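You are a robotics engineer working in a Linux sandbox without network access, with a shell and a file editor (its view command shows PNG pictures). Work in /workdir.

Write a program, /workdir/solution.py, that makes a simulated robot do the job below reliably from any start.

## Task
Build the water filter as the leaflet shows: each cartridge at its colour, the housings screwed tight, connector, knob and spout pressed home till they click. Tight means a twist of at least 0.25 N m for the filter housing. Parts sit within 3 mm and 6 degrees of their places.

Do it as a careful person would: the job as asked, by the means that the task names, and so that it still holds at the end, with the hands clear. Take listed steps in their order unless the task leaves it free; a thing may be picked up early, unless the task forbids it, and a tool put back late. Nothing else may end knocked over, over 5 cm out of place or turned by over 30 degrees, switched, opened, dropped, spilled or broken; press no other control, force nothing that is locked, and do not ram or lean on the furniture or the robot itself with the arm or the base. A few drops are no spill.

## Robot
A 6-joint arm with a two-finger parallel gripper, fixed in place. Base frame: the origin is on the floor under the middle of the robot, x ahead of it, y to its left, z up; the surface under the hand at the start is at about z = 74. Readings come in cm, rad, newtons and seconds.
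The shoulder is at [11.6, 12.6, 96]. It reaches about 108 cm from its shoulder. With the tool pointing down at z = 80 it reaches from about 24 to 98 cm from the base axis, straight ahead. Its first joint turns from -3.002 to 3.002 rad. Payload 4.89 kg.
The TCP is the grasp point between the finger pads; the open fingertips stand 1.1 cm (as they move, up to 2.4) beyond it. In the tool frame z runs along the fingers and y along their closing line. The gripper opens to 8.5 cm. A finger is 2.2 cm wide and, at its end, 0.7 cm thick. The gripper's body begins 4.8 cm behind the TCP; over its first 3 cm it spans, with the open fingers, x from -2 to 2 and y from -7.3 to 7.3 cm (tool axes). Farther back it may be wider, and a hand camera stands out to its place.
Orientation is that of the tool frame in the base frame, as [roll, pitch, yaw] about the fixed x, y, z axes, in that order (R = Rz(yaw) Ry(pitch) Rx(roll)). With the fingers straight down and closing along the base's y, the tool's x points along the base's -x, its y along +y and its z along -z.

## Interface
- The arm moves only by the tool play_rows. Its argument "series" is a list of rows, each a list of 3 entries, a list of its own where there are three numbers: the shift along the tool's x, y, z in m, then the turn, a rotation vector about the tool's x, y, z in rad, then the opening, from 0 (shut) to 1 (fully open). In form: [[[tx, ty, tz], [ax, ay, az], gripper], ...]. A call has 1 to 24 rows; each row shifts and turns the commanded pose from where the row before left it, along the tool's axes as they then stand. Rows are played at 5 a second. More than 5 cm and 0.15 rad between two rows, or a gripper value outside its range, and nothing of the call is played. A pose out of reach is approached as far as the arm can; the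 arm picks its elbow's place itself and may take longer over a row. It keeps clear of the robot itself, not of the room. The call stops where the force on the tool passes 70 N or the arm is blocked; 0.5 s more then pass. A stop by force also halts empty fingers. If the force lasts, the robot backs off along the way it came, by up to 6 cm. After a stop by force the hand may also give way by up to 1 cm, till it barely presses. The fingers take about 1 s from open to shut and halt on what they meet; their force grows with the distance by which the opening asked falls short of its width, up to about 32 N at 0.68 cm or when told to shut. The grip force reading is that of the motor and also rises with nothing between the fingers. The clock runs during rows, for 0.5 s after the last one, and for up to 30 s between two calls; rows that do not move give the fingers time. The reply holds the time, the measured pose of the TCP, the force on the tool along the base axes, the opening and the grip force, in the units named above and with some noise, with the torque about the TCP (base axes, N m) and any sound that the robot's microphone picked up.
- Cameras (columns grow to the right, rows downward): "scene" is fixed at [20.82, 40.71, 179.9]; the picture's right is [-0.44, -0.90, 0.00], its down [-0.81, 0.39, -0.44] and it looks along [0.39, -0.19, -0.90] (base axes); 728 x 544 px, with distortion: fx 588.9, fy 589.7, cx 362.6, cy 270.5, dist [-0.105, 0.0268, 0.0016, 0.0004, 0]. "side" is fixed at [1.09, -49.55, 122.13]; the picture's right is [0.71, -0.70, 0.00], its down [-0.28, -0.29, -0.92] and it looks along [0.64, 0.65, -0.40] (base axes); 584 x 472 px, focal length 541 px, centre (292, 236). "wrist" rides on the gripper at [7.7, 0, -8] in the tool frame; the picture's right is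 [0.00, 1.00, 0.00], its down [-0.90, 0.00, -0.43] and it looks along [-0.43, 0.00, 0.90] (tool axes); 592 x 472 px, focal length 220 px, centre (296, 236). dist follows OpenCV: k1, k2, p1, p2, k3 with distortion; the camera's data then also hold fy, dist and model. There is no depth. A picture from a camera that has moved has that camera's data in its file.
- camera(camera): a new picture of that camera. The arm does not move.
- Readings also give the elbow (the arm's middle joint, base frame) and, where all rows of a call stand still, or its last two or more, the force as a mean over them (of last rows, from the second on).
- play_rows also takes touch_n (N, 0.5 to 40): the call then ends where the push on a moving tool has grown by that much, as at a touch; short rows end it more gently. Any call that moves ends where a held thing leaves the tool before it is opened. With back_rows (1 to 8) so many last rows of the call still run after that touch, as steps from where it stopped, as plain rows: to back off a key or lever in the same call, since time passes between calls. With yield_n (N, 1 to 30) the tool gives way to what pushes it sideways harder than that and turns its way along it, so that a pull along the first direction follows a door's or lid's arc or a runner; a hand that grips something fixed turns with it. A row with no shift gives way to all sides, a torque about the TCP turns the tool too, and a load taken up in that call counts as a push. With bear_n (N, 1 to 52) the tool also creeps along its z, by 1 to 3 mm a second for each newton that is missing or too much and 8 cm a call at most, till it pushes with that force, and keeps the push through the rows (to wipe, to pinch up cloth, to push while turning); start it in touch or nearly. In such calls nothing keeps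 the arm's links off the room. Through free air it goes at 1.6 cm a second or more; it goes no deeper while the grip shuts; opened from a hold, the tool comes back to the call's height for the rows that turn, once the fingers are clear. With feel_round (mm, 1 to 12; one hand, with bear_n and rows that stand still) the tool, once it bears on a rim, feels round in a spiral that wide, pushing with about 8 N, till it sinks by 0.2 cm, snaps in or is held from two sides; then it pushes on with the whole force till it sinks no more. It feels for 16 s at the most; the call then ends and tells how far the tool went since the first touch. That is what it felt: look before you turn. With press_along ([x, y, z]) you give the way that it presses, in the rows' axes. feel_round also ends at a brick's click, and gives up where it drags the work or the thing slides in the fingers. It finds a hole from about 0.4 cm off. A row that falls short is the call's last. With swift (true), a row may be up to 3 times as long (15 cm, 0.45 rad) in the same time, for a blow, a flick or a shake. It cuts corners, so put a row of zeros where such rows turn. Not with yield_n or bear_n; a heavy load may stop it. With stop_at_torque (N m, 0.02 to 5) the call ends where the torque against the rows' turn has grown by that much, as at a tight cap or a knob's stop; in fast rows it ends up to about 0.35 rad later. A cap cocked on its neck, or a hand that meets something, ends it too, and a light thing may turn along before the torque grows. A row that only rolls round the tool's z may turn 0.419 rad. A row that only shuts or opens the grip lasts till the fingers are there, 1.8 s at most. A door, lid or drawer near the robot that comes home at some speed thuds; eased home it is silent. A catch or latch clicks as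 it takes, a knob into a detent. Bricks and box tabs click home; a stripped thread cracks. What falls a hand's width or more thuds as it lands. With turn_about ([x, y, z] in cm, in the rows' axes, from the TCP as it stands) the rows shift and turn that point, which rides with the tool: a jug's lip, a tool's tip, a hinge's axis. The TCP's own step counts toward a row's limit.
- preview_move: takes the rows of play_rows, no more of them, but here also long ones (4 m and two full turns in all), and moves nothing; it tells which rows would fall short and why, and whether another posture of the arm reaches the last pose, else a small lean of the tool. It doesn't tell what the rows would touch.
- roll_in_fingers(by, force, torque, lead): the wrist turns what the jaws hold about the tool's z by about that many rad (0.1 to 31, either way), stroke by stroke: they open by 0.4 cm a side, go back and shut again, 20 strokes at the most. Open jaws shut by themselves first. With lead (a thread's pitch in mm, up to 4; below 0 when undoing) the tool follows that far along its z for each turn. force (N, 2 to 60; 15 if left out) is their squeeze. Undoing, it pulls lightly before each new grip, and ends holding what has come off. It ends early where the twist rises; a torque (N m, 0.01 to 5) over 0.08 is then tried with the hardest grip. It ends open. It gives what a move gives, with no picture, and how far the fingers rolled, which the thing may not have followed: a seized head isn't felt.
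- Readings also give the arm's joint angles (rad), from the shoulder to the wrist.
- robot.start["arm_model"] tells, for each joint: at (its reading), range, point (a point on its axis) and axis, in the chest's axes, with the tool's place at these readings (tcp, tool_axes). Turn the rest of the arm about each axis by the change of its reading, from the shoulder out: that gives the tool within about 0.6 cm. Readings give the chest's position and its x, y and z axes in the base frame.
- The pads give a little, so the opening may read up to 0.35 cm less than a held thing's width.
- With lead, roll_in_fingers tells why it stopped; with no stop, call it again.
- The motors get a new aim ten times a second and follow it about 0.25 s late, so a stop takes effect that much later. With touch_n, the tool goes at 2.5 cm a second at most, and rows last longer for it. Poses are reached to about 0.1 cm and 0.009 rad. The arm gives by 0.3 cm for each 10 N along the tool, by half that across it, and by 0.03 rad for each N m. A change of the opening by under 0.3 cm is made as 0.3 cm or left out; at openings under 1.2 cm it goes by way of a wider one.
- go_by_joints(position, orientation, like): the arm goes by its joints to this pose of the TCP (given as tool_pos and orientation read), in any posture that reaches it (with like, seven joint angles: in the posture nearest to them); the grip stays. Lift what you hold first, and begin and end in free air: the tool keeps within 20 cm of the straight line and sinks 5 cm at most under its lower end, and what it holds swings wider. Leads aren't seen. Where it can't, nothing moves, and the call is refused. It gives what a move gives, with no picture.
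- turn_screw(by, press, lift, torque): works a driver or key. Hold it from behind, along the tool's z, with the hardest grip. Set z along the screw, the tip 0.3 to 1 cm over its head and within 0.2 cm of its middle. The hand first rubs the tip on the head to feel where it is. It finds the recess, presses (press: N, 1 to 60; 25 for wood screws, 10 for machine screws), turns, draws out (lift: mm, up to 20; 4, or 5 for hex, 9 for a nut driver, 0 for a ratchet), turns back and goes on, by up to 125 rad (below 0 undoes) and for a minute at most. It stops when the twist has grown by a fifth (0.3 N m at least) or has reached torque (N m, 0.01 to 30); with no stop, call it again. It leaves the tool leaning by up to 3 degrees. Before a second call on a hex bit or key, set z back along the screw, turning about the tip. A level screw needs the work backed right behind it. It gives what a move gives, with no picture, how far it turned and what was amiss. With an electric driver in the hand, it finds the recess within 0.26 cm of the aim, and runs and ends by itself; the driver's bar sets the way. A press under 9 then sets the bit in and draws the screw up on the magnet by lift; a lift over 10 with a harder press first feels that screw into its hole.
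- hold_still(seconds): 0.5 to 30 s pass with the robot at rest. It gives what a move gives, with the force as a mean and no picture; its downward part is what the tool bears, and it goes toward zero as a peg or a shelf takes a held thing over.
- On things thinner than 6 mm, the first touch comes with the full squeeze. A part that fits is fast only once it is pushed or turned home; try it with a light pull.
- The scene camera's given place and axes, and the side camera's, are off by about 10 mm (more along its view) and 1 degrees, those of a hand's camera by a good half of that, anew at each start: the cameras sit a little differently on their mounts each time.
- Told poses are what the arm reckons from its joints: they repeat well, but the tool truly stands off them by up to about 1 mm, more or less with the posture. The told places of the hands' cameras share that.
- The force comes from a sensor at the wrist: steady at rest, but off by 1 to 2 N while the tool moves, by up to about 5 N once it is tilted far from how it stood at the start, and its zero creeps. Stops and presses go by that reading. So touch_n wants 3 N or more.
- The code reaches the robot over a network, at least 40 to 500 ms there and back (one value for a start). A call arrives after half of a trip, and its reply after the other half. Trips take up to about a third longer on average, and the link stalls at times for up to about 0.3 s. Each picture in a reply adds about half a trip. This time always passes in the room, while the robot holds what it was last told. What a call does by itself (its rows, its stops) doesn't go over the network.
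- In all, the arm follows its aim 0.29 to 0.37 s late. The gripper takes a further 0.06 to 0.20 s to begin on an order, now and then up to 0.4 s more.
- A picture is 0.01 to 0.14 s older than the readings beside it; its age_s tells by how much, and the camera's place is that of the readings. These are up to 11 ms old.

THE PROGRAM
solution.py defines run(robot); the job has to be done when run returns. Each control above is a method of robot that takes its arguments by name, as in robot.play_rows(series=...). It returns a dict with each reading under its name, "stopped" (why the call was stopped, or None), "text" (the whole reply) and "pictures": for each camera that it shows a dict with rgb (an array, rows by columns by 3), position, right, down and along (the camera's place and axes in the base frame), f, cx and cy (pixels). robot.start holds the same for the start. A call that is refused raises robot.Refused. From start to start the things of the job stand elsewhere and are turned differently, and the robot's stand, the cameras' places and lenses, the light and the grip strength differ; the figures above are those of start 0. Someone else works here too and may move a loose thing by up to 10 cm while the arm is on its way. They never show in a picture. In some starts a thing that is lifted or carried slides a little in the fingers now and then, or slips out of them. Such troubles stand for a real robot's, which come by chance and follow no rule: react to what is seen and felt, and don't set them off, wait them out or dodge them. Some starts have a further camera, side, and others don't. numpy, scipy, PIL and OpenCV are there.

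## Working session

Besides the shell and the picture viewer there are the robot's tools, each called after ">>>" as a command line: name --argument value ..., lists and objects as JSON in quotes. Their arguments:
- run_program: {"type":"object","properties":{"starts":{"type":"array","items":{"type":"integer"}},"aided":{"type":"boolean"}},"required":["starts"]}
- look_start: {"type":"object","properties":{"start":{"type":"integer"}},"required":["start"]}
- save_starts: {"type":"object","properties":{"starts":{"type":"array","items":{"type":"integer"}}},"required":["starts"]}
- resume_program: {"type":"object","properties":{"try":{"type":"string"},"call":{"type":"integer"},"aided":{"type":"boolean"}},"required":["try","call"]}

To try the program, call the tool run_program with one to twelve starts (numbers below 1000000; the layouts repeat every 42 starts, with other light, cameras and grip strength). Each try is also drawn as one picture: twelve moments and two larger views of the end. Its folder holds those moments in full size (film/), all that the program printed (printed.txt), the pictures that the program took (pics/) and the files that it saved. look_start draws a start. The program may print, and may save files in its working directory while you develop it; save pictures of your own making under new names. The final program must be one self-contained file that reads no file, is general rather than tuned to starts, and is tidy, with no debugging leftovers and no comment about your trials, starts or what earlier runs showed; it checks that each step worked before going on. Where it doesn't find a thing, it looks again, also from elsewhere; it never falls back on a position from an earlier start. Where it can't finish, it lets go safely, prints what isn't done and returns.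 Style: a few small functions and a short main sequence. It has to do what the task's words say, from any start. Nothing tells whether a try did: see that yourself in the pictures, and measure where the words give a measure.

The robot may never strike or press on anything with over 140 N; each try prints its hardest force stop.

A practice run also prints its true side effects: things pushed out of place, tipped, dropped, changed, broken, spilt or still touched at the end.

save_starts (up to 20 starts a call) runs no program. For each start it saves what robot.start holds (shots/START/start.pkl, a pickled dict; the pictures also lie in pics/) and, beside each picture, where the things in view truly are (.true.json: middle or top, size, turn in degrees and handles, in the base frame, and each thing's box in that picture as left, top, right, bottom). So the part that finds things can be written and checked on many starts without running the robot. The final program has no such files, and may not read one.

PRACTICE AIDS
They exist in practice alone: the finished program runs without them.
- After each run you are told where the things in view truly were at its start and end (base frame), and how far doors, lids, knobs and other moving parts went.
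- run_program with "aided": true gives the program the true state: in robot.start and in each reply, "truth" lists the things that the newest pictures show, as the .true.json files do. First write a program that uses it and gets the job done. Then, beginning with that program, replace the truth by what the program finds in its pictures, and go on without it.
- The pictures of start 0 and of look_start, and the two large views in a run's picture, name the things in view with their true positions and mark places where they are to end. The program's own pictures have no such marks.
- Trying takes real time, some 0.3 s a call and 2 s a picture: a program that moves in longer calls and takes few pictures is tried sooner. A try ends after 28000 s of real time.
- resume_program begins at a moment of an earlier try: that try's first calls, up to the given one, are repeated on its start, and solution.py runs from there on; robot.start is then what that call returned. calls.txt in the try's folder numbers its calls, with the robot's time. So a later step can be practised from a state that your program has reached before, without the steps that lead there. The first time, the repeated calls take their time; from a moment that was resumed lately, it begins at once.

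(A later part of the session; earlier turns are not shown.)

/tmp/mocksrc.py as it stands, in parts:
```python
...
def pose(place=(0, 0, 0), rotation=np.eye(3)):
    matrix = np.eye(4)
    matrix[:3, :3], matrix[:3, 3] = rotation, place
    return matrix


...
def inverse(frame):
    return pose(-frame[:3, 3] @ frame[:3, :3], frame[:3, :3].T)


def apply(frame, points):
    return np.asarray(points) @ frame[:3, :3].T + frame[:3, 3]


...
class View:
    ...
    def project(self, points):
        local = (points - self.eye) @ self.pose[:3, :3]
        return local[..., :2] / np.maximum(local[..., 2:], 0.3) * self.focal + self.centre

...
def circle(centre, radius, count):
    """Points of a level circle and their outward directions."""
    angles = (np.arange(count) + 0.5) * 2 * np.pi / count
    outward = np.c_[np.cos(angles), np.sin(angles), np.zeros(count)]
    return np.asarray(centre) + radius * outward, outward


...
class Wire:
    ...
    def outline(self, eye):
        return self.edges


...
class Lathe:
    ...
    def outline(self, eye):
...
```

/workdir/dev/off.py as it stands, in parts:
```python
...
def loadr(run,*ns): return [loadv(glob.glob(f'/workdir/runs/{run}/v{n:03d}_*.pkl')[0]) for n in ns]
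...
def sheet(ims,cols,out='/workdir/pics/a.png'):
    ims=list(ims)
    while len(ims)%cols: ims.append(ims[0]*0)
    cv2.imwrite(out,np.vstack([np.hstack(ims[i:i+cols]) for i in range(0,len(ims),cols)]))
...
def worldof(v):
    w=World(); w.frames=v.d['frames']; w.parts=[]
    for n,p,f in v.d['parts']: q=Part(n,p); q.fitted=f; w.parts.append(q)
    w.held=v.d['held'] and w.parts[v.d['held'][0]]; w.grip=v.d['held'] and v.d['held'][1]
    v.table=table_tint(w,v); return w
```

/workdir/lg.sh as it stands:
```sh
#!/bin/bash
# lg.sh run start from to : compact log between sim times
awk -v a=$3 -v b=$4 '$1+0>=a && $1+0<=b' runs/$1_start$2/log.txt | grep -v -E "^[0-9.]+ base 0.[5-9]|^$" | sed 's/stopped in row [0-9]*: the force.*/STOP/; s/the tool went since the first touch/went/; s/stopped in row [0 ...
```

```bash
cd /workdir; ./lg.sh 019 65 262 410 150 | head -50; ./lg.sh 019 74 170 315 150 | head -40
```

```text
264.10 search_near
271.00 #53 found seal 0.70 [-12.39 -1.37 4.21] err[-0.01 -0.07 -0.00] t25/25
271.00 missing [] cpu 95
271.00 audit
271.00 refind_base
276.90 #55 SITS seal 0.59 [-0.02 0.02 -0.02] deg 0.98 err[-0.07 0.03 0.02] t0/0
276.90 #55 SITS seal 0.58 [-0.00 0.02 0.08] deg 1.31 err[0.02 -0.06 0.01] t0/0
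282.00 #57 inspect seal True 0.76 [-12.38 -1.39 4.20] moved [-0.03 0.01 0.02] err[-0.03 -0.10 0.02] t28/25
282.00 grasp 1 s cost 2.57 slant 0.00 lean 27.38 gap 1.50 seats True roll -0.01
291.20 picked w 0.61 f 30.40 [-0.01 0.00 -0.11]
    292.30 draw_out touch=10 at [-9.92 -3.27 6.83] F [-0.40 -1.40 1.80] Tz 0.09 w 0.00 STOP
292.30 SETBACK draw_out the seal slipped out of the fingers
292.30 recover
295.10 search_near
302.80 #62 found seal 0.76 [-12.34 -1.19 4.22] err[0.02 0.01 0.14] t25/24
302.80 missing [] cpu 99
302.80 audit
302.80 refind_base
308.60 #64 SITS seal 0.57 [-0.01 0.01 0.01] deg 0.69 err[-0.09 0.03 0.05] t0/0
308.60 #64 SITS seal 0.36 [0.07 0.09 -0.27] deg 2.62 err[0.00 -0.06 0.03] t0/0
313.20 #66 inspect seal True 0.77 [-12.30 -1.23 4.22] moved [-0.04 -0.02 0.03] err[0.04 -0.03 0.17] t26/24
313.20 grasp 0 s cost 2.56 slant 0.00 lean 24.67 gap 1.50 seats True roll 1.17
323.10 SETBACK pick the seal did not come between the fingers
323.10 recover
331.10 #69 inspect seal True 0.59 [-12.20 -1.35 4.23] moved [-0.12 -0.11 0.01] err[-0.06 -0.04 0.18] t27/24
331.10 grasp 0 s cost 2.99 slant 0.00 lean 22.58 gap 1.50 seats True roll -0.24
339.60 picked w 0.61 f 31.10 [-0.07 0.00 -0.17]
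    340.60 draw_out touch=10 at [-9.73 -2.50 8.07] F [0.00 -1.40 -0.40] Tz 0.04 w 0.00 stopped in row 4: the held thing left the tool; the commanded p
340.60 SETBACK draw_out the seal slipped out of the fingers
340.60 recover
343.40 search_near
350.40 #74 found seal 0.57 [-12.17 -1.33 4.15] err[-0.03 -0.03 0.10] t23/24
350.40 missing [] cpu 124
350.40 audit
350.40 refind_base
377.20 #76 SITS seal 0.64 [-0.02 0.01 -0.02] deg 0.55 err[-0.06 0.03 0.04] t0/0
377.20 #76 SITS seal 0.58 [-0.03 -0.01 0.14] deg 1.10 err[0.04 -0.05 0.03] t0/0
381.90 #78 inspect seal True 0.58 [-12.24 -1.40 4.19] moved [-0.07 0.03 0.03] err[-0.06 -0.10 0.13] t27/24
381.90 grasp 0 s cost 2.55 slant 0.00 lean 27.08 gap 1.50 seats True roll -0.03
    389.50 pick touch=4 at [-9.80 -3.17 6.50] F [-0.70 -0.60 0.20] Tz 0.05 w 2.09 STOP
390.70 SETBACK pick the seal did not come between the fingers
390.70 recover
398.70 search_near
408.90 missing ['seal'] cpu 151
408.90 #85 inspect seal False 0.58 [-12.24 -1.40 4.19] moved [0.00 0.00 0.00] err[-0.37 -0.49 0.03] t27/25
408.90 SETBACK find_loose the seal was not found
408.90 GIVEUP seal
408.90 recover
177.30 picked w 0.62 f 38.00 [0.04 0.00 -0.24]
183.00 #33 inhand 0.69 0.72 [0.03 0.01 -0.02] deg 0.84 err[-0.05 -0.04 0.05] t1/1
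185.90 #34 inhand 0.71 0.71 [0.00 -0.00 0.01] deg 0.32 err[-0.02 -0.02 0.03] t0/0
188.60 drop_seal
    192.60 drop_seal touch=3 at [-0.56 0.05 6.94] F [0.00 -0.60 1.10] Tz 0.00 w 0.62 STOP
195.50 #35 SITS seal 0.79 [0.05 0.11 -0.06] deg 0.39 err[-0.05 -0.12 -0.04] t0/0
195.50 DONE seal err[-0.05 -0.12 -0.04] t0/0 
202.70 #37 inspect seal True 0.82 [-40.65 -5.10 2.00] moved [0.01 0.05 0.00] err[-0.05 -0.05 0.03] t0/0
202.70 grasp 0 s cost 0.63 slant 0.00 lean 0.00 gap 1.50 seats True roll 0.08
212.00 picked w 0.62 f 38.70 [0.06 0.00 -0.11]
218.30 SLID line_up seal [1.13 -0.08 0.87] tilt 26 / 0.46 w 0.43 down [-0.00 0.01 1.00]
218.30 #39 inhand 0.05 0.24 [0.00 0.00 0.00] deg 0.00 err[-0.12 1.08 0.86] t0/26
221.20 #40 inhand 0.09 0.35 [0.00 0.00 0.00] deg 0.00 err[-0.01 1.10 0.69] t0/22
222.70 SLID line_up seal [0.45 0.28 0.68] tilt 24 / 0.15 w 0.00 down [0.00 0.01 1.00]
222.70 drop_seal
    223.20 drop_seal at [8.27 0.02 7.81] F [-0.20 0.10 0.30] Tz -0.01 w 0.00 stopped in row 1: the held thing left the tool; the commanded pose is now
223.20 SETBACK drop_seal a move was cut short (stopped in row 1: the held thing left the tool; the commanded pose is now the measured one)
223.20 recover
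226.20 search_near
233.90 #44 found seal 0.89 [5.51 -1.62 4.16] err[-0.00 -0.05 0.05] t24/24
233.90 missing [] cpu 66
233.90 audit
233.90 refind_base
241.30 #46 SITS seal 0.72 [0.05 0.01 -0.01] deg 1.75 err[-0.05 -0.10 0.07] t0/0
241.30 #46 SITS seal 0.62 [0.01 0.04 -0.03] deg 1.43 err[-0.05 -0.17 0.08] t0/0
246.70 #48 inspect seal True 0.87 [5.53 -1.59 4.08] moved [0.02 -0.02 0.03] err[0.02 -0.03 0.07] t25/24
246.70 grasp 3 s cost inf
255.20 #50 inspect seal True 0.88 [5.51 -1.58 4.10] moved [0.01 0.02 0.02] err[-0.01 -0.02 0.10] t25/24
255.20 grasp 2 s cost inf
255.20 nudge
255.20 nudgeplan
255.20 SETBACK nudge the seal lies where it can't be gripped
255.20 recover
269.80 #52 inspect seal True 0.67 [5.54 -1.60 4.07] moved [-0.02 -0.04 -0.03] err[0.03 -0.04 0.07] t25/24
269.80 grasp 2 s cost inf
269.80 nudge
269.80 nudgeplan
269.80 SETBACK nudge the seal lies where it can't be gripped
269.80 recover
284.30 #54 inspect seal True 0.51 [5.55 -1.59 4.10] moved [0.01 -0.01 0.02] err[0.04 -0.03 0.09] t25/24
```

```bash
cd /workdir/dev; cat > pic.py <<'E'
"""pic.py cols size  run:n:name[:pad] ... -> crops round the true place of a thing (or the believed one with ~)"""
from off import *
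cols,size=int(sys.argv[1]),int(sys.argv[2]); ims=[]
for a in sys.argv[3:]:
    st,n,name,*r=a.split(':'); run=st if '_' in st else sorted(glob.glob(f'/workdir/runs/*_start{st}'))[-1].split('/')[-1]
    v=loadr(run,int(n))[0]; w=worldof(v); B=w.frames['base']; R=float(r[0]) if r else 5
    if ',' in name: c=apply(B,np.array(list(map(float,name.split(','))))); P=[]
    else:
        P=[p for p in w.parts if name.strip('~') in p.name and not p.fitted]
        T=[np.array(t['centre']) for t in v.truth or [] if name in t['name']]
        ax=v.eye+v.pose[:3,2]*20; c=min(T or [p.place for p in P],key=lambda c:np.linalg.norm(c-ax))
    px=v.project(c); h=R*v.focal[0]/np.linalg.norm(c-v.eye); k=size/(2*h); M=np.array([[k,0,size/2-k*px[0]],[0,k,size/2-k*px[1]]])
    im=cv2.warpAffine((255*(v.rgb/255.)**.7).astype('u1'),M,(size,size),flags=cv2.INTER_CUBIC)[:,:,::-1].copy()
    for p in P if len(r)>1 else []:
        Q=apply(p.pose,p.shape.outline(apply(inverse(p.pose),v.eye))[0])
        for q in v.project(Q)[::2]: cv2.circle(im,tuple(np.round((M@np.r_[q,1])*16).astype(int).tolist()),14,(0,255,255),-1,cv2.LINE_AA,4)
    cv2.putText(im,f'{st}#{n}',(4,16),0,.5,(0,0,255),1); ims.append(im)
sheet(ims,cols)
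E
timeout 100 python3 pic.py 4 360 65:56:-12,-1,4 65:57:-12,-1,4 65:58:-12,-1,4 74:47:5.5,-1,4  74:48:5.5,-1,4 72:155:6,-7,0.5:4 72:156:6,-7,0.5:4 72:138:-2.7,0,10:7
```

```text
(no output)
```

View /workdir/pics/a.png

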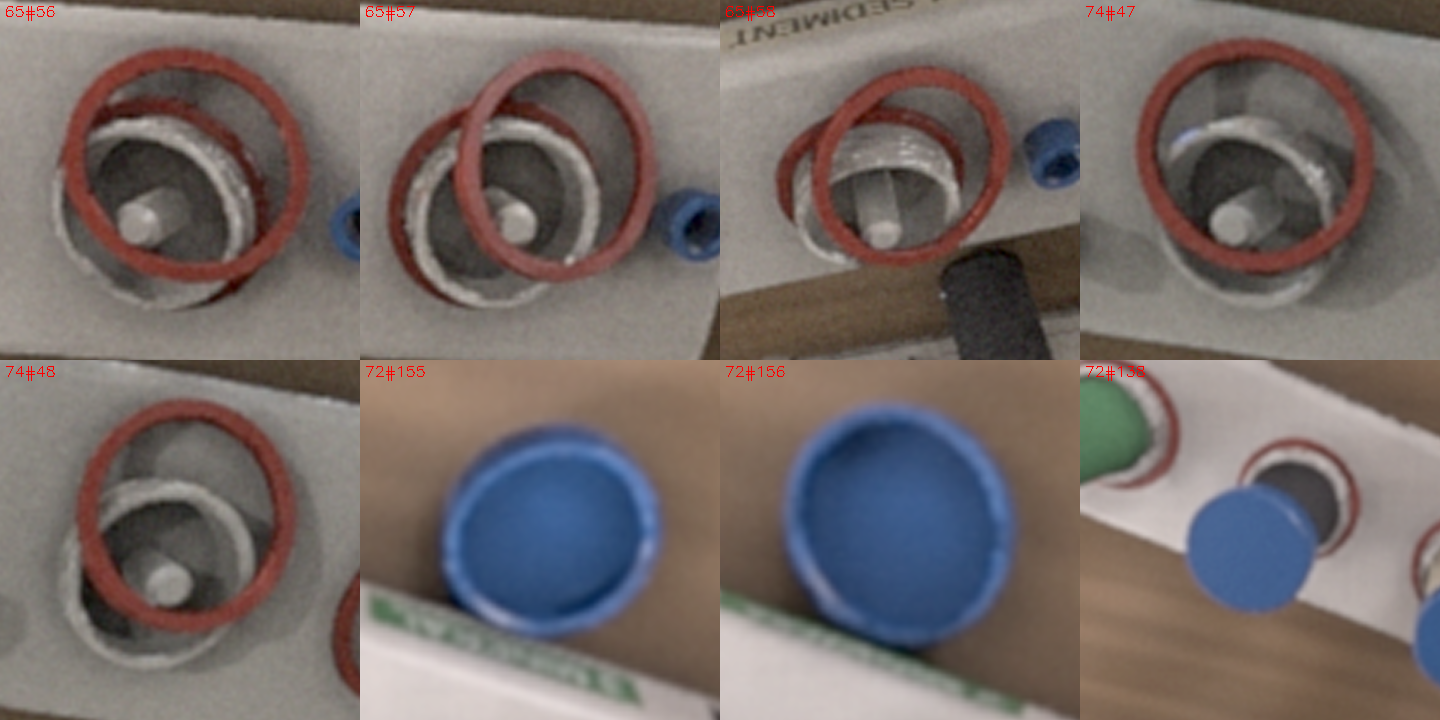

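```bash
cd /workdir
for s in 56 68 69 71 73 74; do echo == $s; awk '/TESTDROP spout/{f=1} f' runs/019_start$s/log.txt | grep -E "TESTDROP|found|inspect|grasp|picked|SETBACK|tapped|TAPPED|SLID|pick touch" | cut -c1-125 | head -${N:-13}; done
```

```text
== 56
2478.80 TESTDROP spout [20.46 1.56 24.45]
2491.70 #338 found spout 0.55 [23.09 0.54 2.06] err[0.07 0.02 0.15] t96/95
2532.10 #342 inspect spout True 0.55 [23.05 0.50 1.74] moved [-0.01 -0.00 -0.31] err[0.02 0.02 -0.06] t93/95
2532.10 grasp 3 s cost 28.17 slant 90.00 lean 4.67 gap 1.50 seats False roll 0.38
2543.70 SETBACK pick the spout did not come between the fingers
2553.20 #345 inspect spout True 0.44 [23.18 0.38 1.68] moved [-0.12 -0.12 -0.06] err[0.00 -0.02 -0.05] t92/95
2553.20 grasp 3 s cost 28.69 slant 90.00 lean 5.18 gap 1.50 seats False roll 0.40
2565.10 SETBACK pick the spout did not come between the fingers
2573.70 #348 inspect spout True 0.33 [23.20 0.30 1.67] moved [-0.09 -0.01 -0.01] err[-0.01 -0.06 -0.12] t92/95
2573.70 grasp 3 s cost 28.71 slant 90.00 lean 5.59 gap 1.50 seats False roll 0.42
2585.70 SETBACK pick the spout did not come between the fingers
2603.10 #355 inspect spout False 0.33 [23.20 0.30 1.67] moved [0.00 0.00 0.00] err[0.09 -0.05 -0.12] t92/95
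2603.10 SETBACK find_loose the spout was not found
== 68
2123.00 TESTDROP spout [27.36 -1.05 24.53]
2133.90 #335 found spout 0.69 [27.07 -1.45 2.23] err[0.15 0.10 -0.01] t95/96
2173.40 #339 inspect spout True 0.59 [26.83 -1.46 2.25] moved [-0.07 0.18 -0.06] err[0.01 0.02 -0.07] t94/96
2173.40 grasp 3 s cost 28.22 slant 90.00 lean 7.64 gap 1.50 seats False roll 0.46
2186.10 SETBACK pick the spout did not come between the fingers
2193.80 #342 inspect spout True 0.43 [26.97 -1.83 2.23] moved [-0.36 -0.15 -0.02] err[-0.18 0.18 -0.10] t95/96
2193.80 grasp 2 s cost 11.05 slant -42.00 lean 52.70 gap 1.50 seats True roll -2.51
2207.60 picked w 1.15 f 30.50 [-0.06 0.00 -0.00]
2214.60 SLID line_up spout [1.00 5.59 13.62] tilt 99 / 19.58 w 3.12 down [0.45 0.24 0.86]
2214.60 TESTDROP spout [14.88 -1.76 20.30]
2284.50 #359 found housing 0.77 [24.76 11.84 3.86] err[0.01 -0.02 0.00] t91/90
2391.40 SETBACK find_loose the spout was not found
2446.80 #381 found housing 0.84 [24.75 11.86 3.85] err[-0.01 0.01 -0.01] t91/90
== 69
1755.00 TESTDROP spout [28.39 -0.98 24.53]
1756.60 SLID recover spout [0.07 0.29 0.88] tilt 95 / 0.99 w 0.00 down [0.48 -0.01 0.88]
1767.60 #254 found spout 0.71 [22.38 0.98 2.36] err[0.00 0.13 0.11] t96/95
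1808.00 #258 inspect spout True 0.78 [22.46 1.08 2.35] moved [0.09 -0.08 -0.02] err[0.07 0.21 0.21] t95/95
1808.00 grasp 3 s cost 11.50 slant -42.00 lean 53.48 gap 1.50 seats True roll 2.70
1819.20 SETBACK pick the spout is no longer there
1832.20 #261 inspect spout True 0.78 [22.39 0.97 2.38] moved [-0.12 0.05 0.03] err[-0.01 0.13 0.13] t96/95
1832.20 grasp 3 s cost 12.27 slant -42.00 lean 54.34 gap 1.50 seats True roll 2.71
1848.00 picked w 1.16 f 35.60 [-0.06 0.00 -0.05]
1855.00 SLID line_up spout [-1.59 -5.36 12.70] tilt 68 / 50.84 w 3.12 down [0.13 -0.67 0.73]
1855.00 TESTDROP spout [13.57 -3.80 18.70]
2031.20 SETBACK find_loose the spout was not found
2190.10 SETBACK find_loose the spout was not found
== 71
2110.90 TESTDROP spout [22.89 -2.34 24.59]
2126.10 #268 found spout 0.73 [23.43 -3.73 1.97] err[0.19 0.02 0.07] t95/94
2168.50 #272 inspect spout True 0.71 [23.34 -3.68 2.07] moved [0.05 0.01 0.08] err[0.18 0.06 0.25] t95/94
2168.50 grasp 3 s cost 12.91 slant -42.00 lean 53.12 gap 1.50 seats True roll -2.06
2185.80 picked w 1.16 f 37.40 [-0.02 0.00 0.01]
2194.30 SLID line_up spout [4.67 -1.86 7.70] tilt 38 / 0.36 w 3.12 down [0.67 0.00 0.74]
2194.30 TESTDROP spout [13.51 0.96 22.10]
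2392.60 SETBACK find_loose the spout was not found
2570.60 SETBACK find_loose the spout was not found
2755.20 SETBACK find_loose the spout was not found
2934.90 SETBACK find_loose the spout was not found
3113.80 SETBACK find_loose the spout was not found
== 73
1926.50 TESTDROP spout [16.11 1.40 24.42]
2106.00 SETBACK find_loose the spout was not found
2274.50 SETBACK find_loose the spout was not found
2438.00 SETBACK find_loose the spout was not found
2606.10 SETBACK find_loose the spout was not found
2769.80 SETBACK find_loose the spout was not found
== 74
1580.20 TESTDROP spout [32.30 -1.29 24.31]
1591.80 #213 found spout 0.68 [35.72 0.04 1.99] err[0.12 -0.02 0.19] t92/92
1632.80 #217 inspect spout True 0.65 [35.78 -0.45 1.99] moved [0.06 -0.00 0.00] err[0.11 0.04 0.17] t92/92
1632.80 grasp 3 s cost 28.19 slant 90.00 lean 8.08 gap 1.50 seats False roll -0.10
1645.00 picked w 1.33 f 38.50 [0.06 0.00 -0.00]
1672.30 #225 found spout 0.56 [17.20 -20.75 0.55] err[0.05 -0.06 -0.06] t90/91
1672.30 #225 inspect spout False 0.65 [17.38 -19.45 0.45] moved [0.00 0.00 0.00] err[0.47 0.25 -0.15] t90/91
1705.80 #227 inspect spout True 0.49 [17.22 -20.69 1.15] moved [0.05 -0.02 0.60] err[0.08 -0.06 0.29] t91/91
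1705.80 grasp 1 s cost 12.27 slant -57.00 lean 34.33 gap 1.50 seats True roll -1.14
1711.70 SETBACK pick the spout is no longer there
1721.20 #230 inspect spout True 0.52 [17.19 -20.69 1.09] moved [-0.00 0.03 -0.06] err[0.04 -0.05 0.26] t91/91
1721.20 grasp 2 s cost 12.61 slant -57.00 lean 34.49 gap 1.50 seats True roll -1.14
1732.30 picked w 1.17 f 39.20 [0.00 0.00 -0.02]
```

```bash
cd /workdir; wc -l dev/src/*.py; cat dev/src/10_geometry.py dev/src/20_arm.py
```

```text
   93 dev/src/10_geometry.py
  145 dev/src/20_arm.py
  150 dev/src/30_vision.py
  240 dev/src/35_shapes.py
   59 dev/src/40_find.py
  302 dev/src/45_world.py
  205 dev/src/50_plan.py
  262 dev/src/60_look.py
  386 dev/src/70_work.py
 1842 total
"""Builds the water filter: seals, cartridges, caps, housings, knob, connector, collar, spout.

Lengths are in cm, angles in rad and forces in N. A pose is a 4 x 4 matrix in the robot's base frame.
"""
from collections import namedtuple
from functools import lru_cache
from itertools import product

import cv2
import numpy as np
from scipy import ndimage
from scipy.spatial.transform import Rotation

X, Y, Z = np.eye(3)
TABLE = 74.0
BOARD = 1.0


class Setback(Exception):
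    """A step went wrong in a way that another attempt may mend."""


# ---------------------------------------------------------------- geometry

def unit(v):
    return v / (np.linalg.norm(v, axis=-1, keepdims=True) + 1e-12)


def turn(vector):
    return Rotation.from_rotvec(vector).as_matrix()


def turn_vector(rotation):
    return Rotation.from_matrix(rotation).as_rotvec()


def heading(angle):
    return np.array([np.cos(angle), np.sin(angle), 0.0])


def bearing(v):
    return np.arctan2(v[1], v[0])


def level_distance(a, b):
    return np.linalg.norm((a - b)[..., :2], axis=-1)


def angle_between(a, b):
    return np.arccos(np.clip(unit(a) @ unit(b), -1, 1))


def pose(place=(0, 0, 0), rotation=np.eye(3)):
    matrix = np.eye(4)
    matrix[:3, :3], matrix[:3, 3] = rotation, place
    return matrix


FLIP = pose(rotation=np.diag([1.0, -1.0, -1.0]))


def inverse(frame):
    return pose(-frame[:3, 3] @ frame[:3, :3], frame[:3, :3].T)


def apply(frame, points):
    return np.asarray(points) @ frame[:3, :3].T + frame[:3, 3]


def shifted(frame, shift):
    return pose(frame[:3, 3] + shift, frame[:3, :3])


def swing(a, b):
    """The smallest rotation that takes direction a to direction b."""
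    normal = np.cross(a, b)
    if np.linalg.norm(normal) < 1e-6:
        normal = np.cross(a, [0.6, 0.8, 0.01])
    return turn(unit(normal) * angle_between(a, b))


def along(place, axis):
    return pose(place, swing(Z, axis))


def between(a, b, share):
    rotation = a[:3, :3] @ turn(share * turn_vector(a[:3, :3].T @ b[:3, :3]))
    return pose(a[:3, 3] + share * (b[:3, 3] - a[:3, 3]), rotation)


def hand_down(yaw, lean=0.0):
    """Tool axes with the fingers down, the camera facing the bearing yaw and the fingers leaning that way."""
    return turn(yaw * Z) @ turn(-lean * Y) @ np.diag([-1.0, 1.0, -1.0])


# ---------------------------------------------------------------- the arm

FULL_OPENING = 8.5
SHOULDER = np.array([6.0, 0.0, 96.0])
REACH = 80.8
ROLL_LIMIT = 2.95
HAND_BALLS = np.array([[8.3, 0, -9.7, 2.6], [5.3, 0, -12, 1.6], [-5, 0, -11.3, 2.5]] + [[0, 0, z, 4.1] for z in (-12.5, -15, -18, -21)])


def tip_depth(opening):
    """How far the fingertips stand beyond the TCP."""
    return np.sqrt(5.75 ** 2 - (opening / 2 - 0.57) ** 2) - 3.3


def wrist_joints(place, pointing):
    """The middles of the three wrist joints, from the forearm out, for a TCP and the way that the fingers point."""
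    last = place - 24.2 * pointing
    span = last - SHOULDER
    side = heading(bearing(span) - np.arcsin(13.4 / max(np.hypot(*span[:2]), 14)) + np.pi / 2)
    middle = last - 10 * unit(np.cross(pointing, side))
    return np.array([middle - 13.4 * side, middle, last])


def roll_of(goal):
    """The last joint's angle at a tool pose."""
    _, middle, last = wrist_joints(goal[:3, 3], goal[:3, 2])
    return np.arctan2((last - middle) @ goal[:3, 1], (middle - last) @ goal[:3, 0])


def rolled(place, pointing, roll):
    """The tool pose with the last joint at a given angle."""
    _, middle, last = wrist_joints(place, pointing)
    x = turn(roll * pointing) @ unit(middle - last)
    return pose(place, np.array([x, np.cross(pointing, x), pointing]).T)


def overreach(goal):
    return np.linalg.norm(wrist_joints(goal[:3, 3], goal[:3, 2])[0] - SHOULDER) - REACH


def arm_balls(tool):
    """Balls (x, y, z, radius) that cover the hand's body and camera, the wrist and the forearm, in that order."""
    first, middle, last = wrist_joints(tool[:3, 3], tool[:3, 2])
    span = np.linalg.norm(first - SHOULDER)
    way, part = (first - SHOULDER) / span, (42.5 ** 2 - 39.2 ** 2 + span ** 2) / (2 * span)
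    elbow = SHOULDER + part * way + np.sqrt(max(42.5 ** 2 - part ** 2, 0)) * unit(Z - way[2] * way)
    links = [last, 1.3 * last - 0.3 * middle, middle, 1.2 * middle - 0.2 * first, (middle + first) / 2, *np.linspace(first, elbow, 8)]
    return np.vstack([np.c_[apply(tool, HAND_BALLS[:, :3]), HAND_BALLS[:, 3]], np.c_[links, np.full(len(links), 5.5)]])


def reachable(goal, spare=0.0):
    """Whether the arm gets there, with some room to spare between its own links."""
    if not 16 + 4 * spare - REACH < overreach(goal) < 0 or abs(roll_of(goal)) > ROLL_LIMIT - 0.05 * spare:
        return False
    balls = arm_balls(goal)
    hand, forearm = balls[:len(HAND_BALLS)], balls[-8:]
    apart = np.linalg.norm(hand[:, None, :3] - forearm[:, :3], axis=2) - hand[:, 3:] - forearm[:, 3]
    return apart.min() > 0.3 + 0.5 * spare and (np.hypot(*(balls[:-7] - [*SHOULDER, 0])[:, :2].T) - balls[:-7, 3]).min() > 11 + spare


def drawn_in(goal, spare=0.0):
    """The pose, drawn level toward the robot as far as the arm's reach asks."""
    while overreach(goal) > -spare and np.hypot(*goal[:2, 3]) > 40:
        goal = shifted(goal, -0.4 * heading(bearing(goal[:3, 3] - SHOULDER)))
    return goal


def line(start, goal, step=4.3, swivel=0.13):
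    """Poses along a straight move, on which the last joint turns evenly and so never passes its ends."""
    rolls = roll_of(start), roll_of(goal)
    tilt = turn_vector(swing(start[:3, 2], goal[:3, 2]))
    count = int(np.linalg.norm(goal[:3, 3] - start[:3, 3]) / step) + 1
    while True:
        poses = [start] + [rolled(start[:3, 3] + share * (goal[:3, 3] - start[:3, 3]), turn(share * tilt) @ start[:3, 2],
                                  rolls[0] + share * (rolls[1] - rolls[0])) for share in np.arange(1, count + 1) / count]
        widest = max(np.linalg.norm(turn_vector(a[:3, :3].T @ b[:3, :3])) for a, b in zip(poses, poses[1:]))
        if widest <= swivel:
            return poses[1:]
        count = max(count + 1, int(count * widest / swivel))


class Arm:
    """Plays poses as rows, and keeps the commanded pose and the latest readings."""

    def __init__(self, robot):
        self.robot = robot
        self.asked, self.clicks = FULL_OPENING, 0
        self.read(robot.start)
        self.aim = self.pose

    def read(self, reply):
        self.reply = reply
        self.pose = pose(reply["tool_pos"], Rotation.from_euler("xyz", reply["orientation"]).as_matrix())
        self.opening, self.twist = reply["opening"], reply["wrist_torque"][2]
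        self.clicks += "snap" in reply["text"] or "click" in reply["text"]

    def play(self, poses, **options):
        """Plays one row for each pose. Returns why it stopped, or None."""
        for first in range(0, len(poses), 24):
            rows = []
            for goal in poses[first:first + 24]:
                change = inverse(self.aim) @ goal
                rows.append([(change[:3, 3] / 100).tolist(), turn_vector(change[:3, :3]).tolist(), float(self.asked / FULL_OPENING)])
                self.aim = goal
            self.read(self.robot.play_rows(series=rows, **options))
            stop, pressed = self.reply["stopped"], np.linalg.norm(self.reply["contact_force"]) > 12
            astray = np.linalg.norm(self.pose[:3, 3] - self.aim[:3, 3]) > 0.8 or np.abs(self.pose - self.aim)[:3, :3].max() > 0.03
            if stop or "bear_n" in options:
                self.aim, astray = self.pose, False
            elif not pressed:
                self.aim = between(self.aim, self.pose, 1.0 if astray else 0.6)
            if stop or astray:
                return stop or "the arm fell short"
        return None

    def move(self, *goals):
        """Goes through free air, with a short rest at each corner."""
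        poses = [self.aim]
        for goal in goals:
            if not np.allclose(goal, poses[-1], atol=1e-3):
                poses += line(poses[-1], goal) + [goal]
        stop = self.play(poses[1:] or poses)
        if stop:
            raise Setback(f"a move was cut short ({stop})")

    def settle(self, goal):
        """Goes to a pose, and corrects what is left of the arm's own error."""
        self.move(goal)
        if np.linalg.norm((self.pose - goal)[:2, 3]) > 0.06:
            self.move(goal)

    def feel(self, goal, force, step=0.5):
        """Goes slowly toward a pose. Returns whether something met the hand on the way."""
        return bool(self.play(line(self.aim, goal, step) + [goal], touch_n=force))

    def roll(self, angle, pace, **options):
        """Turns the tool about its own axis."""
        count = int(abs(angle) / pace) + 1
        return self.play([self.aim @ pose(rotation=turn(angle * k / count * Z)) for k in range(1, count + 1)], **options)

    def grip(self, opening):
        self.asked = min(opening, FULL_OPENING)
        self.play([self.aim])
```

```bash
cd /workdir; cat dev/src/70_work.py
```

```text
# ---------------------------------------------------------------- handling

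def loose_parts(job, step):
    """The loose parts of a step's kind, the handiest first."""
    home = apply(job.world.frames["base"], step.home)
    return sorted((part for part in job.world.parts if part.name == step.name and not part.fitted),
                  key=lambda part: (np.linalg.norm(part.place - home) > 5, part.snags, abs(part.axis[2]) < 0.7,
                                    np.linalg.norm(part.place - SHOULDER)))


def find_loose(job, step):
    """A loose part of the step's kind, and close pictures of it."""
    if not loose_parts(job, step):
        search_everywhere(job, step.name)
    for offsets in ([(-3, 7), (-3, -7)], [(-11, -4), (2, 5)]) * 3:
        for part in loose_parts(job, step)[:1]:
            views = inspect(job, part, offsets)
            if views:
                return part, views
    del job.world.misses[:1]
    raise Setback(f"the {step.name} was not found")


def missed(job, part, how):
    """Notes that a part could not be had where it was seen. Returns the setback."""
    part.snags += 1
    job.world.misses.append((part.name, part.place))
    return Setback(f"the {part.name} {how}")


def holding(job):
    return job.held is not None and job.arm.opening > KINDS[job.held.name].width - 0.4


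def check_hold(job):
    if not holding(job):
        raise Setback(f"the {job.held.name} slipped out of the fingers")


def draw_out(job, way):
    """Lifts the held part, but lets go of it where it is stuck."""
    stuck, part = job.arm.feel(shifted(job.arm.aim, way), 10), job.held
    check_hold(job)
    if stuck:
        let_go(job)
        raise missed(job, part, "is stuck")


def pick(job, grasp, views):
    """Grips a part, after a last look from right above it."""
    arm, part, width = job.arm, grasp.part, KINDS[grasp.part.name].width
    arm.asked = min(width + grasp.gap, FULL_OPENING)
    job.travel(drawn_in(shifted(grasp.tool, HOVER * Z)))
    view, covers = job.snap(), job.world.covers(part.place, part)
    slack = (0.1, 0.1, 0.04, 0.01, 0.01, 0.01)
    seen = examine(part.name, part.pose, views + [view], covers, slack, (4, 3, 2, 1.5))
    if examine(part.name, seen.pose, [view], covers, slack, (3, 2)).score < 0.22 and not part.snags:
        part.snags += 1
        raise Setback(f"the {part.name} is no longer there")
    goal = seen.pose @ inverse(part.pose) @ grasp.tool
    arm.settle(shifted(goal, min(HOVER - 1, part.shape.radius * 2 + 1) * Z))
    if arm.feel(shifted(goal, -0.22 * Z * (part.shape is SEAL)), 4) and np.linalg.norm(arm.pose[:3, 3] - goal[:3, 3]) > 0.3:
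        raise missed(job, part, "has something in the way of the fingers")
    arm.grip(max(width - 1.2, 0))
    if abs(arm.opening - width) > 0.4:
        raise missed(job, part, "did not come between the fingers")
    job.held, job.grip, job.searched = part, inverse(arm.pose) @ goal @ grasp.grip, []
    job.grip[1, 3] = grasp.grip[1, 3]


def tool_for(job, frame, above=0.0):
    """The tool pose that puts the held part at a frame, or some way above it."""
    return shifted(frame @ inverse(job.grip), above * Z)


def let_go(job, rise=HOVER):
    """Opens the fingers and lifts them off. They leave the spout lengthwise, since one may be under its arc."""
    arm, part, job.held = job.arm, job.held, None
    part.pose = arm.pose @ job.grip
    arm.grip(KINDS[part.name].width + 0.9)
    clear = shifted(arm.aim, -3.5 * arm.aim[:3, 2] if part.shape is SPOUT else 0.5 * Z)
    arm.move(clear, drawn_in(shifted(clear, (rise - 0.5) * Z)))


def set_down(job, goal):
    """Sets the held part on the table."""
    job.travel(tool_for(job, goal, 4))
    check_hold(job)
    follow_grip(job, job.snap())
    job.arm.move(tool_for(job, goal, 0.8))
    job.arm.feel(tool_for(job, goal, -0.6), 3, 0.2)
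    check_hold(job)
    let_go(job)


def poke(job, start, *strokes):
    """Lowers the shut fingers to a pose or onto what lies there, makes gentle strokes, and lifts them off."""
    arm = job.arm
    arm.asked = 0.0
    job.travel(drawn_in(shifted(start, HOVER * Z)))
    arm.settle(shifted(start, 3 * Z))
    arm.feel(start, 4, 0.3)
    for way in strokes:
        if arm.feel(shifted(arm.aim, way), 9, 0.3):
            break
    arm.move(drawn_in(shifted(arm.aim, HOVER * Z)))


def press_seal(job, seal, home):
    """Strokes the high side of a seal down that hangs on the rim of its neck."""
    outward = unit(-seal.axis * np.sign(seal.axis[2]) * [1, 1, 0])
    start = next(poking(job.world, home + 2.3 * outward + 2.2 * Z, outward), None)
    if start is not None:
        poke(job, start, 0.75 * outward - 0.7 * Z, -Z)
    seal.snags += 1


def nudge(job, part):
    """Moves a part on a little that the fingers have no room to grip."""
    plan = plan_nudge(job.world, part)
    if plan is None:
        raise missed(job, part, "lies where it can't be gripped")
    poke(job, *plan)
    part.pose = shifted(part.pose, plan[1] * [0.6, 0.6, 0])


def take(job, step, part, views):
    """Takes a part, or brings it nearer to that. Returns whether it is now held so that it can go to its seat."""
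    grasp = plan_grasp(job.world, part, step)
    if grasp.tool is None:
        part.snags += 1
        if part.snags > 1:
            nudge(job, part)
        return False
    pick(job, grasp, views)
    draw_out(job, 2.5 * (part.axis if part.shape is SPOUT and part.axis[2] > 0.95 else Z))
    job.seat = inverse(job.world.frames["base"]) @ grasp.goal
    if not grasp.seats:
        set_down(job, grasp.goal)
    return grasp.seats


def fetch(job, step):
    """Returns a part for the step. Either it is held and ready for its seat, or it rests there under the hand."""
    for _ in range(9):
        part, views = find_loose(job, step)
        home = apply(job.world.frames["base"], step.home)
        there = not step.push and level_distance(part.place, home) < 0.5 and part.snags < 3
        if there and abs(part.axis[2]) > np.cos(0.09) and part.place[2] - home[2] < (1.4 if part.shape is HOUSING else 0.3):
            part.snags += 1
            job.travel(rolled(part.place + (part.shape.top + HOVER) * Z, -Z, 0))
            return part
        if there and part.shape is SEAL:
            press_seal(job, part, home)
        elif take(job, step, part, views):
            return part
    raise missed(job, part, "could not be taken the right way up")


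# ---------------------------------------------------------------- fitting the parts

def line_up(job, step):
    """Brings the held part just over its seat, by what the camera sees of both. Returns the seat's pose."""
    frames = job.world.frames
    for above, go in ((step.lead + 5, job.travel), (step.lead + 1.2, lambda tool: job.arm.feel(tool, 6))):
        go(tool_for(job, frames["base"] @ job.seat, above))
        check_hold(job)
        view = job.snap()
        follow_grip(job, view)
        if not follow_base(job, [view]):
            refind_base(job)
            job.travel(tool_for(job, frames["base"] @ job.seat, step.lead + 5))
        tool = tool_for(job, frames["base"] @ job.seat)
        if body_clearance(job.world, tool, job.held) < 0.2 or not reachable(tool):
            raise Setback(f"the {step.name} has turned in the fingers")
    job.arm.settle(tool_for(job, frames["base"] @ job.seat, step.lead + 0.4))
    return frames["base"] @ job.seat


def short_of(job, goal):
    """How far the held part stands above a pose."""
    return (job.arm.pose @ job.grip)[2, 3] - goal[2, 3]


def lower(job, goal, height, force, step):
    """Moves the held part straight to a height above a pose. Returns whether it met something on the way."""
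    met = job.arm.feel(shifted(job.arm.aim, (height - short_of(job, goal)) * Z), force, step)
    check_hold(job)
    return met


def insert(job, step, goal, spiral):
    """Lowers the held part into its seat, and presses it till it clicks where it is that kind. Returns whether it is home."""
    arm, clicks = job.arm, job.arm.clicks
    met = arm.feel(tool_for(job, goal, step.lead - 0.8), 4, 0.2)
    check_hold(job)
    if step.push and not met:
        arm.feel(tool_for(job, goal), 4, 0.3)
    if step.push or met and short_of(job, goal) > step.lead - 0.55:
        arm.play([arm.aim] * 4, bear_n=step.push or 6, feel_round=spiral, press_along=(-arm.aim[2, :3]).tolist())
    if step.push:
        return arm.clicks > clicks
    if short_of(job, goal) > 0.25 or not met:
        lower(job, goal, -0.3, 4, 0.4)
    check_hold(job)
    return short_of(job, goal) < (2.5 if step.name == "housing" else 0.35)


def tap_in(job, step, goal):
    """Taps the spout's foot round the socket's mouth, mainly along the pads. Returns whether it has entered."""
    spots = [0.16 * np.array([column + row % 2 / 2, 0.87 * row]) for column, row in product(range(-4, 5), range(-2, 3))]
    for spot in sorted(spots, key=lambda spot: np.hypot(spot[0], 1.6 * spot[1]))[:25]:
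        above = short_of(job, goal) + 0.35 * spot.any()
        aside = shifted(goal, pad_axes(job.arm.pose)[:, :2] @ spot)
        job.arm.move(shifted(job.arm.aim, 0.35 * spot.any() * Z), tool_for(job, aside, above))
        lower(job, goal, step.lead - 0.9, 5, 0.2)
        if short_of(job, goal) < step.lead - 0.6:
            return True
    return False


def insert_spout(job, step, goal):
    """The spout is too long for feeling round under pressure, which would swing it in the fingers."""
    clicks, spout = job.arm.clicks, job.held
    if not tap_in(job, step, goal):
        return False
    lower(job, goal, 0.7, 5, 0.3)
    for force in (step.push, step.push + 7) if job.seat[0, 0] > 0.99 else ():
        lower(job, goal, -1.3, force, 0.1)
        if job.arm.clicks > clicks:
            return True
    let_go(job)
    spout.pose = shifted(goal, 0.4 * Z)
    raise Setback("the spout stands loose in its socket")


def drop_seal(job, goal):
    """Hooks the seal's far side over the neck, draws it back, and lowers it till the inner finger nearly touches the rim."""
    outward = unit((goal[:3, 3] - tool_for(job, goal)[:3, 3]) * [1, 1, 0])
    dipped = pose(goal[:3, 3] - 0.4 * Z, turn(0.12 * np.cross(Z, outward)) @ goal[:3, :3])
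    job.arm.settle(tool_for(job, shifted(dipped, 0.08 * outward), 0.7))
    job.arm.feel(tool_for(job, shifted(dipped, 0.08 * outward), 0.15), 3, 0.2)
    job.arm.feel(tool_for(job, shifted(dipped, -0.08 * outward), -0.2), 3, 0.1)


def seat(job, step):
    """Puts the held part in its seat, lining it up anew where it does not go in."""
    if step.name == "seal":
        return drop_seal(job, line_up(job, step))
    for spiral in (3, 4, 5):
        goal = line_up(job, step)
        if insert_spout(job, step, goal) if step.name == "spout" else insert(job, step, goal, spiral):
            return
        draw_out(job, max(step.lead + 1 - short_of(job, goal), 1) * Z)
    raise Setback(f"the {step.name} did not go home")


def grip_housing(job, place, roll):
    """Turns the open hand to one end of its range, and takes a housing by its top. Returns the twist that reads idle."""
    arm = job.arm
    arm.grip(KINDS["housing"].width + 1.0)
    arm.move(rolled(place + 4.0 * Z, -Z, roll_of(arm.aim)))
    arm.roll(roll - roll_of(arm.aim), 0.41)
    idle = arm.twist
    arm.grip(0)
    if abs(arm.opening - KINDS["housing"].width) > 0.4:
        raise Setback("the fingers did not get the housing")
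    return idle


def tighten(job, idle):
    """Turns slowly till the housing resists, then in small steps. Returns whether it is tight, or the wrist at its end."""
    arm, met = job.arm, False
    for _ in range(40):
        if arm.twist - idle > TIGHT or roll_of(arm.pose) > 2.8:
            break
        met = met or arm.twist - idle > 0.15
        if met:
            arm.roll(0.02, 0.03, bear_n=12)
        else:
            met = bool(arm.roll(min(0.7, 2.85 - roll_of(arm.pose)), 0.03, bear_n=12, stop_at_torque=0.15))
    return arm.twist - idle > TIGHT


def screw(job, housing, place):
    """Screws down a housing that stands on its neck, stroke by stroke. Where it binds early, it is undone again."""
    arm, tight = job.arm, False
    while not tight and housing.turned < 2 * THREAD_TURN:
        idle = grip_housing(job, place - min(housing.turned, THREAD_TURN) * THREAD_PITCH / (2 * np.pi) * Z, -2.8)
        quick = min(5.6, THREAD_TURN - 1.5 - housing.turned)
        if quick < 1 or arm.roll(quick, 0.35, bear_n=6, stop_at_torque=0.2) or quick < 5:
            tight = tighten(job, idle)
        housing.turned += roll_of(arm.pose) + 2.8
    if tight and housing.turned > 0.7 * THREAD_TURN:
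        return arm.grip(KINDS["housing"].width + 1.0)
    for _ in range(int(housing.turned / 5.6) + 1 if tight else 0):
        grip_housing(job, place, 2.8)
        arm.roll(-5.6, 0.35)
    housing.turned, housing.snags = 0.0, housing.snags + 1
    raise Setback("the housing did not take its thread")


def fit_part(job, step):
    """Does one step. A click or the twist proves the parts that go fast; the others are checked with the camera."""
    part = job.held or fetch(job, step)
    if job.held:
        seat(job, step)
        part.fitted = step if step.push else None
        let_go(job, 0.5 if part.shape is HOUSING else HOVER)
    if part.shape is HOUSING:
        screw(job, part, seat_of(job.world, step)[:3, 3])
        part.fitted = step
        job.arm.move(shifted(job.arm.aim, HOVER * Z))
    if part.fitted:
        part.pose = job.world.frames["base"] @ pose(step.home)
        follow_base(job, [job.snap()], (0.3, 0.3, 0.05, 0.001, 0.001, 0.03), (8, 6, 4, 3, 2, 1.5))
    elif confirm(job, step, part, [job.snap()]):
        part.fitted = step
    else:
        raise Setback(f"the {step.name} does not sit right")


def put_aside(job):
    """Stands the held part on the bench."""
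    part, frame = job.held, job.arm.pose @ job.grip
    set_down(job, pose(bench(job.world, part)[0] - part.shape.bottom * Z, swing(frame[:3, 2], Z) @ frame[:3, :3]))


def recover(job, failures):
    """Frees the hand after a setback, and looks for a part that was lost. The spout, which can't stand, is kept a while."""
    arm, part, place = job.arm, job.held, job.arm.pose[:3, 3] * [1, 1, 0] + TABLE * Z
    arm.grip(arm.asked)
    if not holding(job):
        job.held = None
        job.world.parts = [other for other in job.world.parts if other is not part]
        arm.grip(arm.opening + 1.0)
    arm.play(line(arm.aim, drawn_in(shifted(arm.aim, 3 * Z))))
    if job.held and (part.shape is not SPOUT or failures > 2):
        put_aside(job)
    elif part and not job.held:
        search_near(job, place)
        audit(job)


def open_steps(job):
    return [step for step in STEPS if not any(part.fitted is step for part in job.world.parts)]


def build(job):
    """Takes the steps in their order, with several attempts at each."""
    failures, checked = 0, False
    while open_steps(job):
        try:
            if failures:
                recover(job, failures)
            if open_steps(job)[0].name == "housing" and not checked:
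                audit(job)
                checked = True
            fit_part(job, open_steps(job)[0])
            failures, job.world.misses = 0, []
        except Exception:
            failures += 1
            if failures > 7:
                raise


def withdraw(job):
    """Puts down what the hand still holds, and takes the hand away from the work."""
    if holding(job):
        put_aside(job)
    if job.surveys:
        job.travel(rest_pose(job.world))


def run(robot):
    job = Job(robot)
    for stage in ((take_stock, build), (withdraw,)):
        try:
            for work in stage:
                work(job)
        except Exception as reason:
            print(f"Stopped because {reason}.")
    left = open_steps(job)
    print(f"Not done: {', '.join(step.name for step in left)}." if left else "The filter is built.")
```

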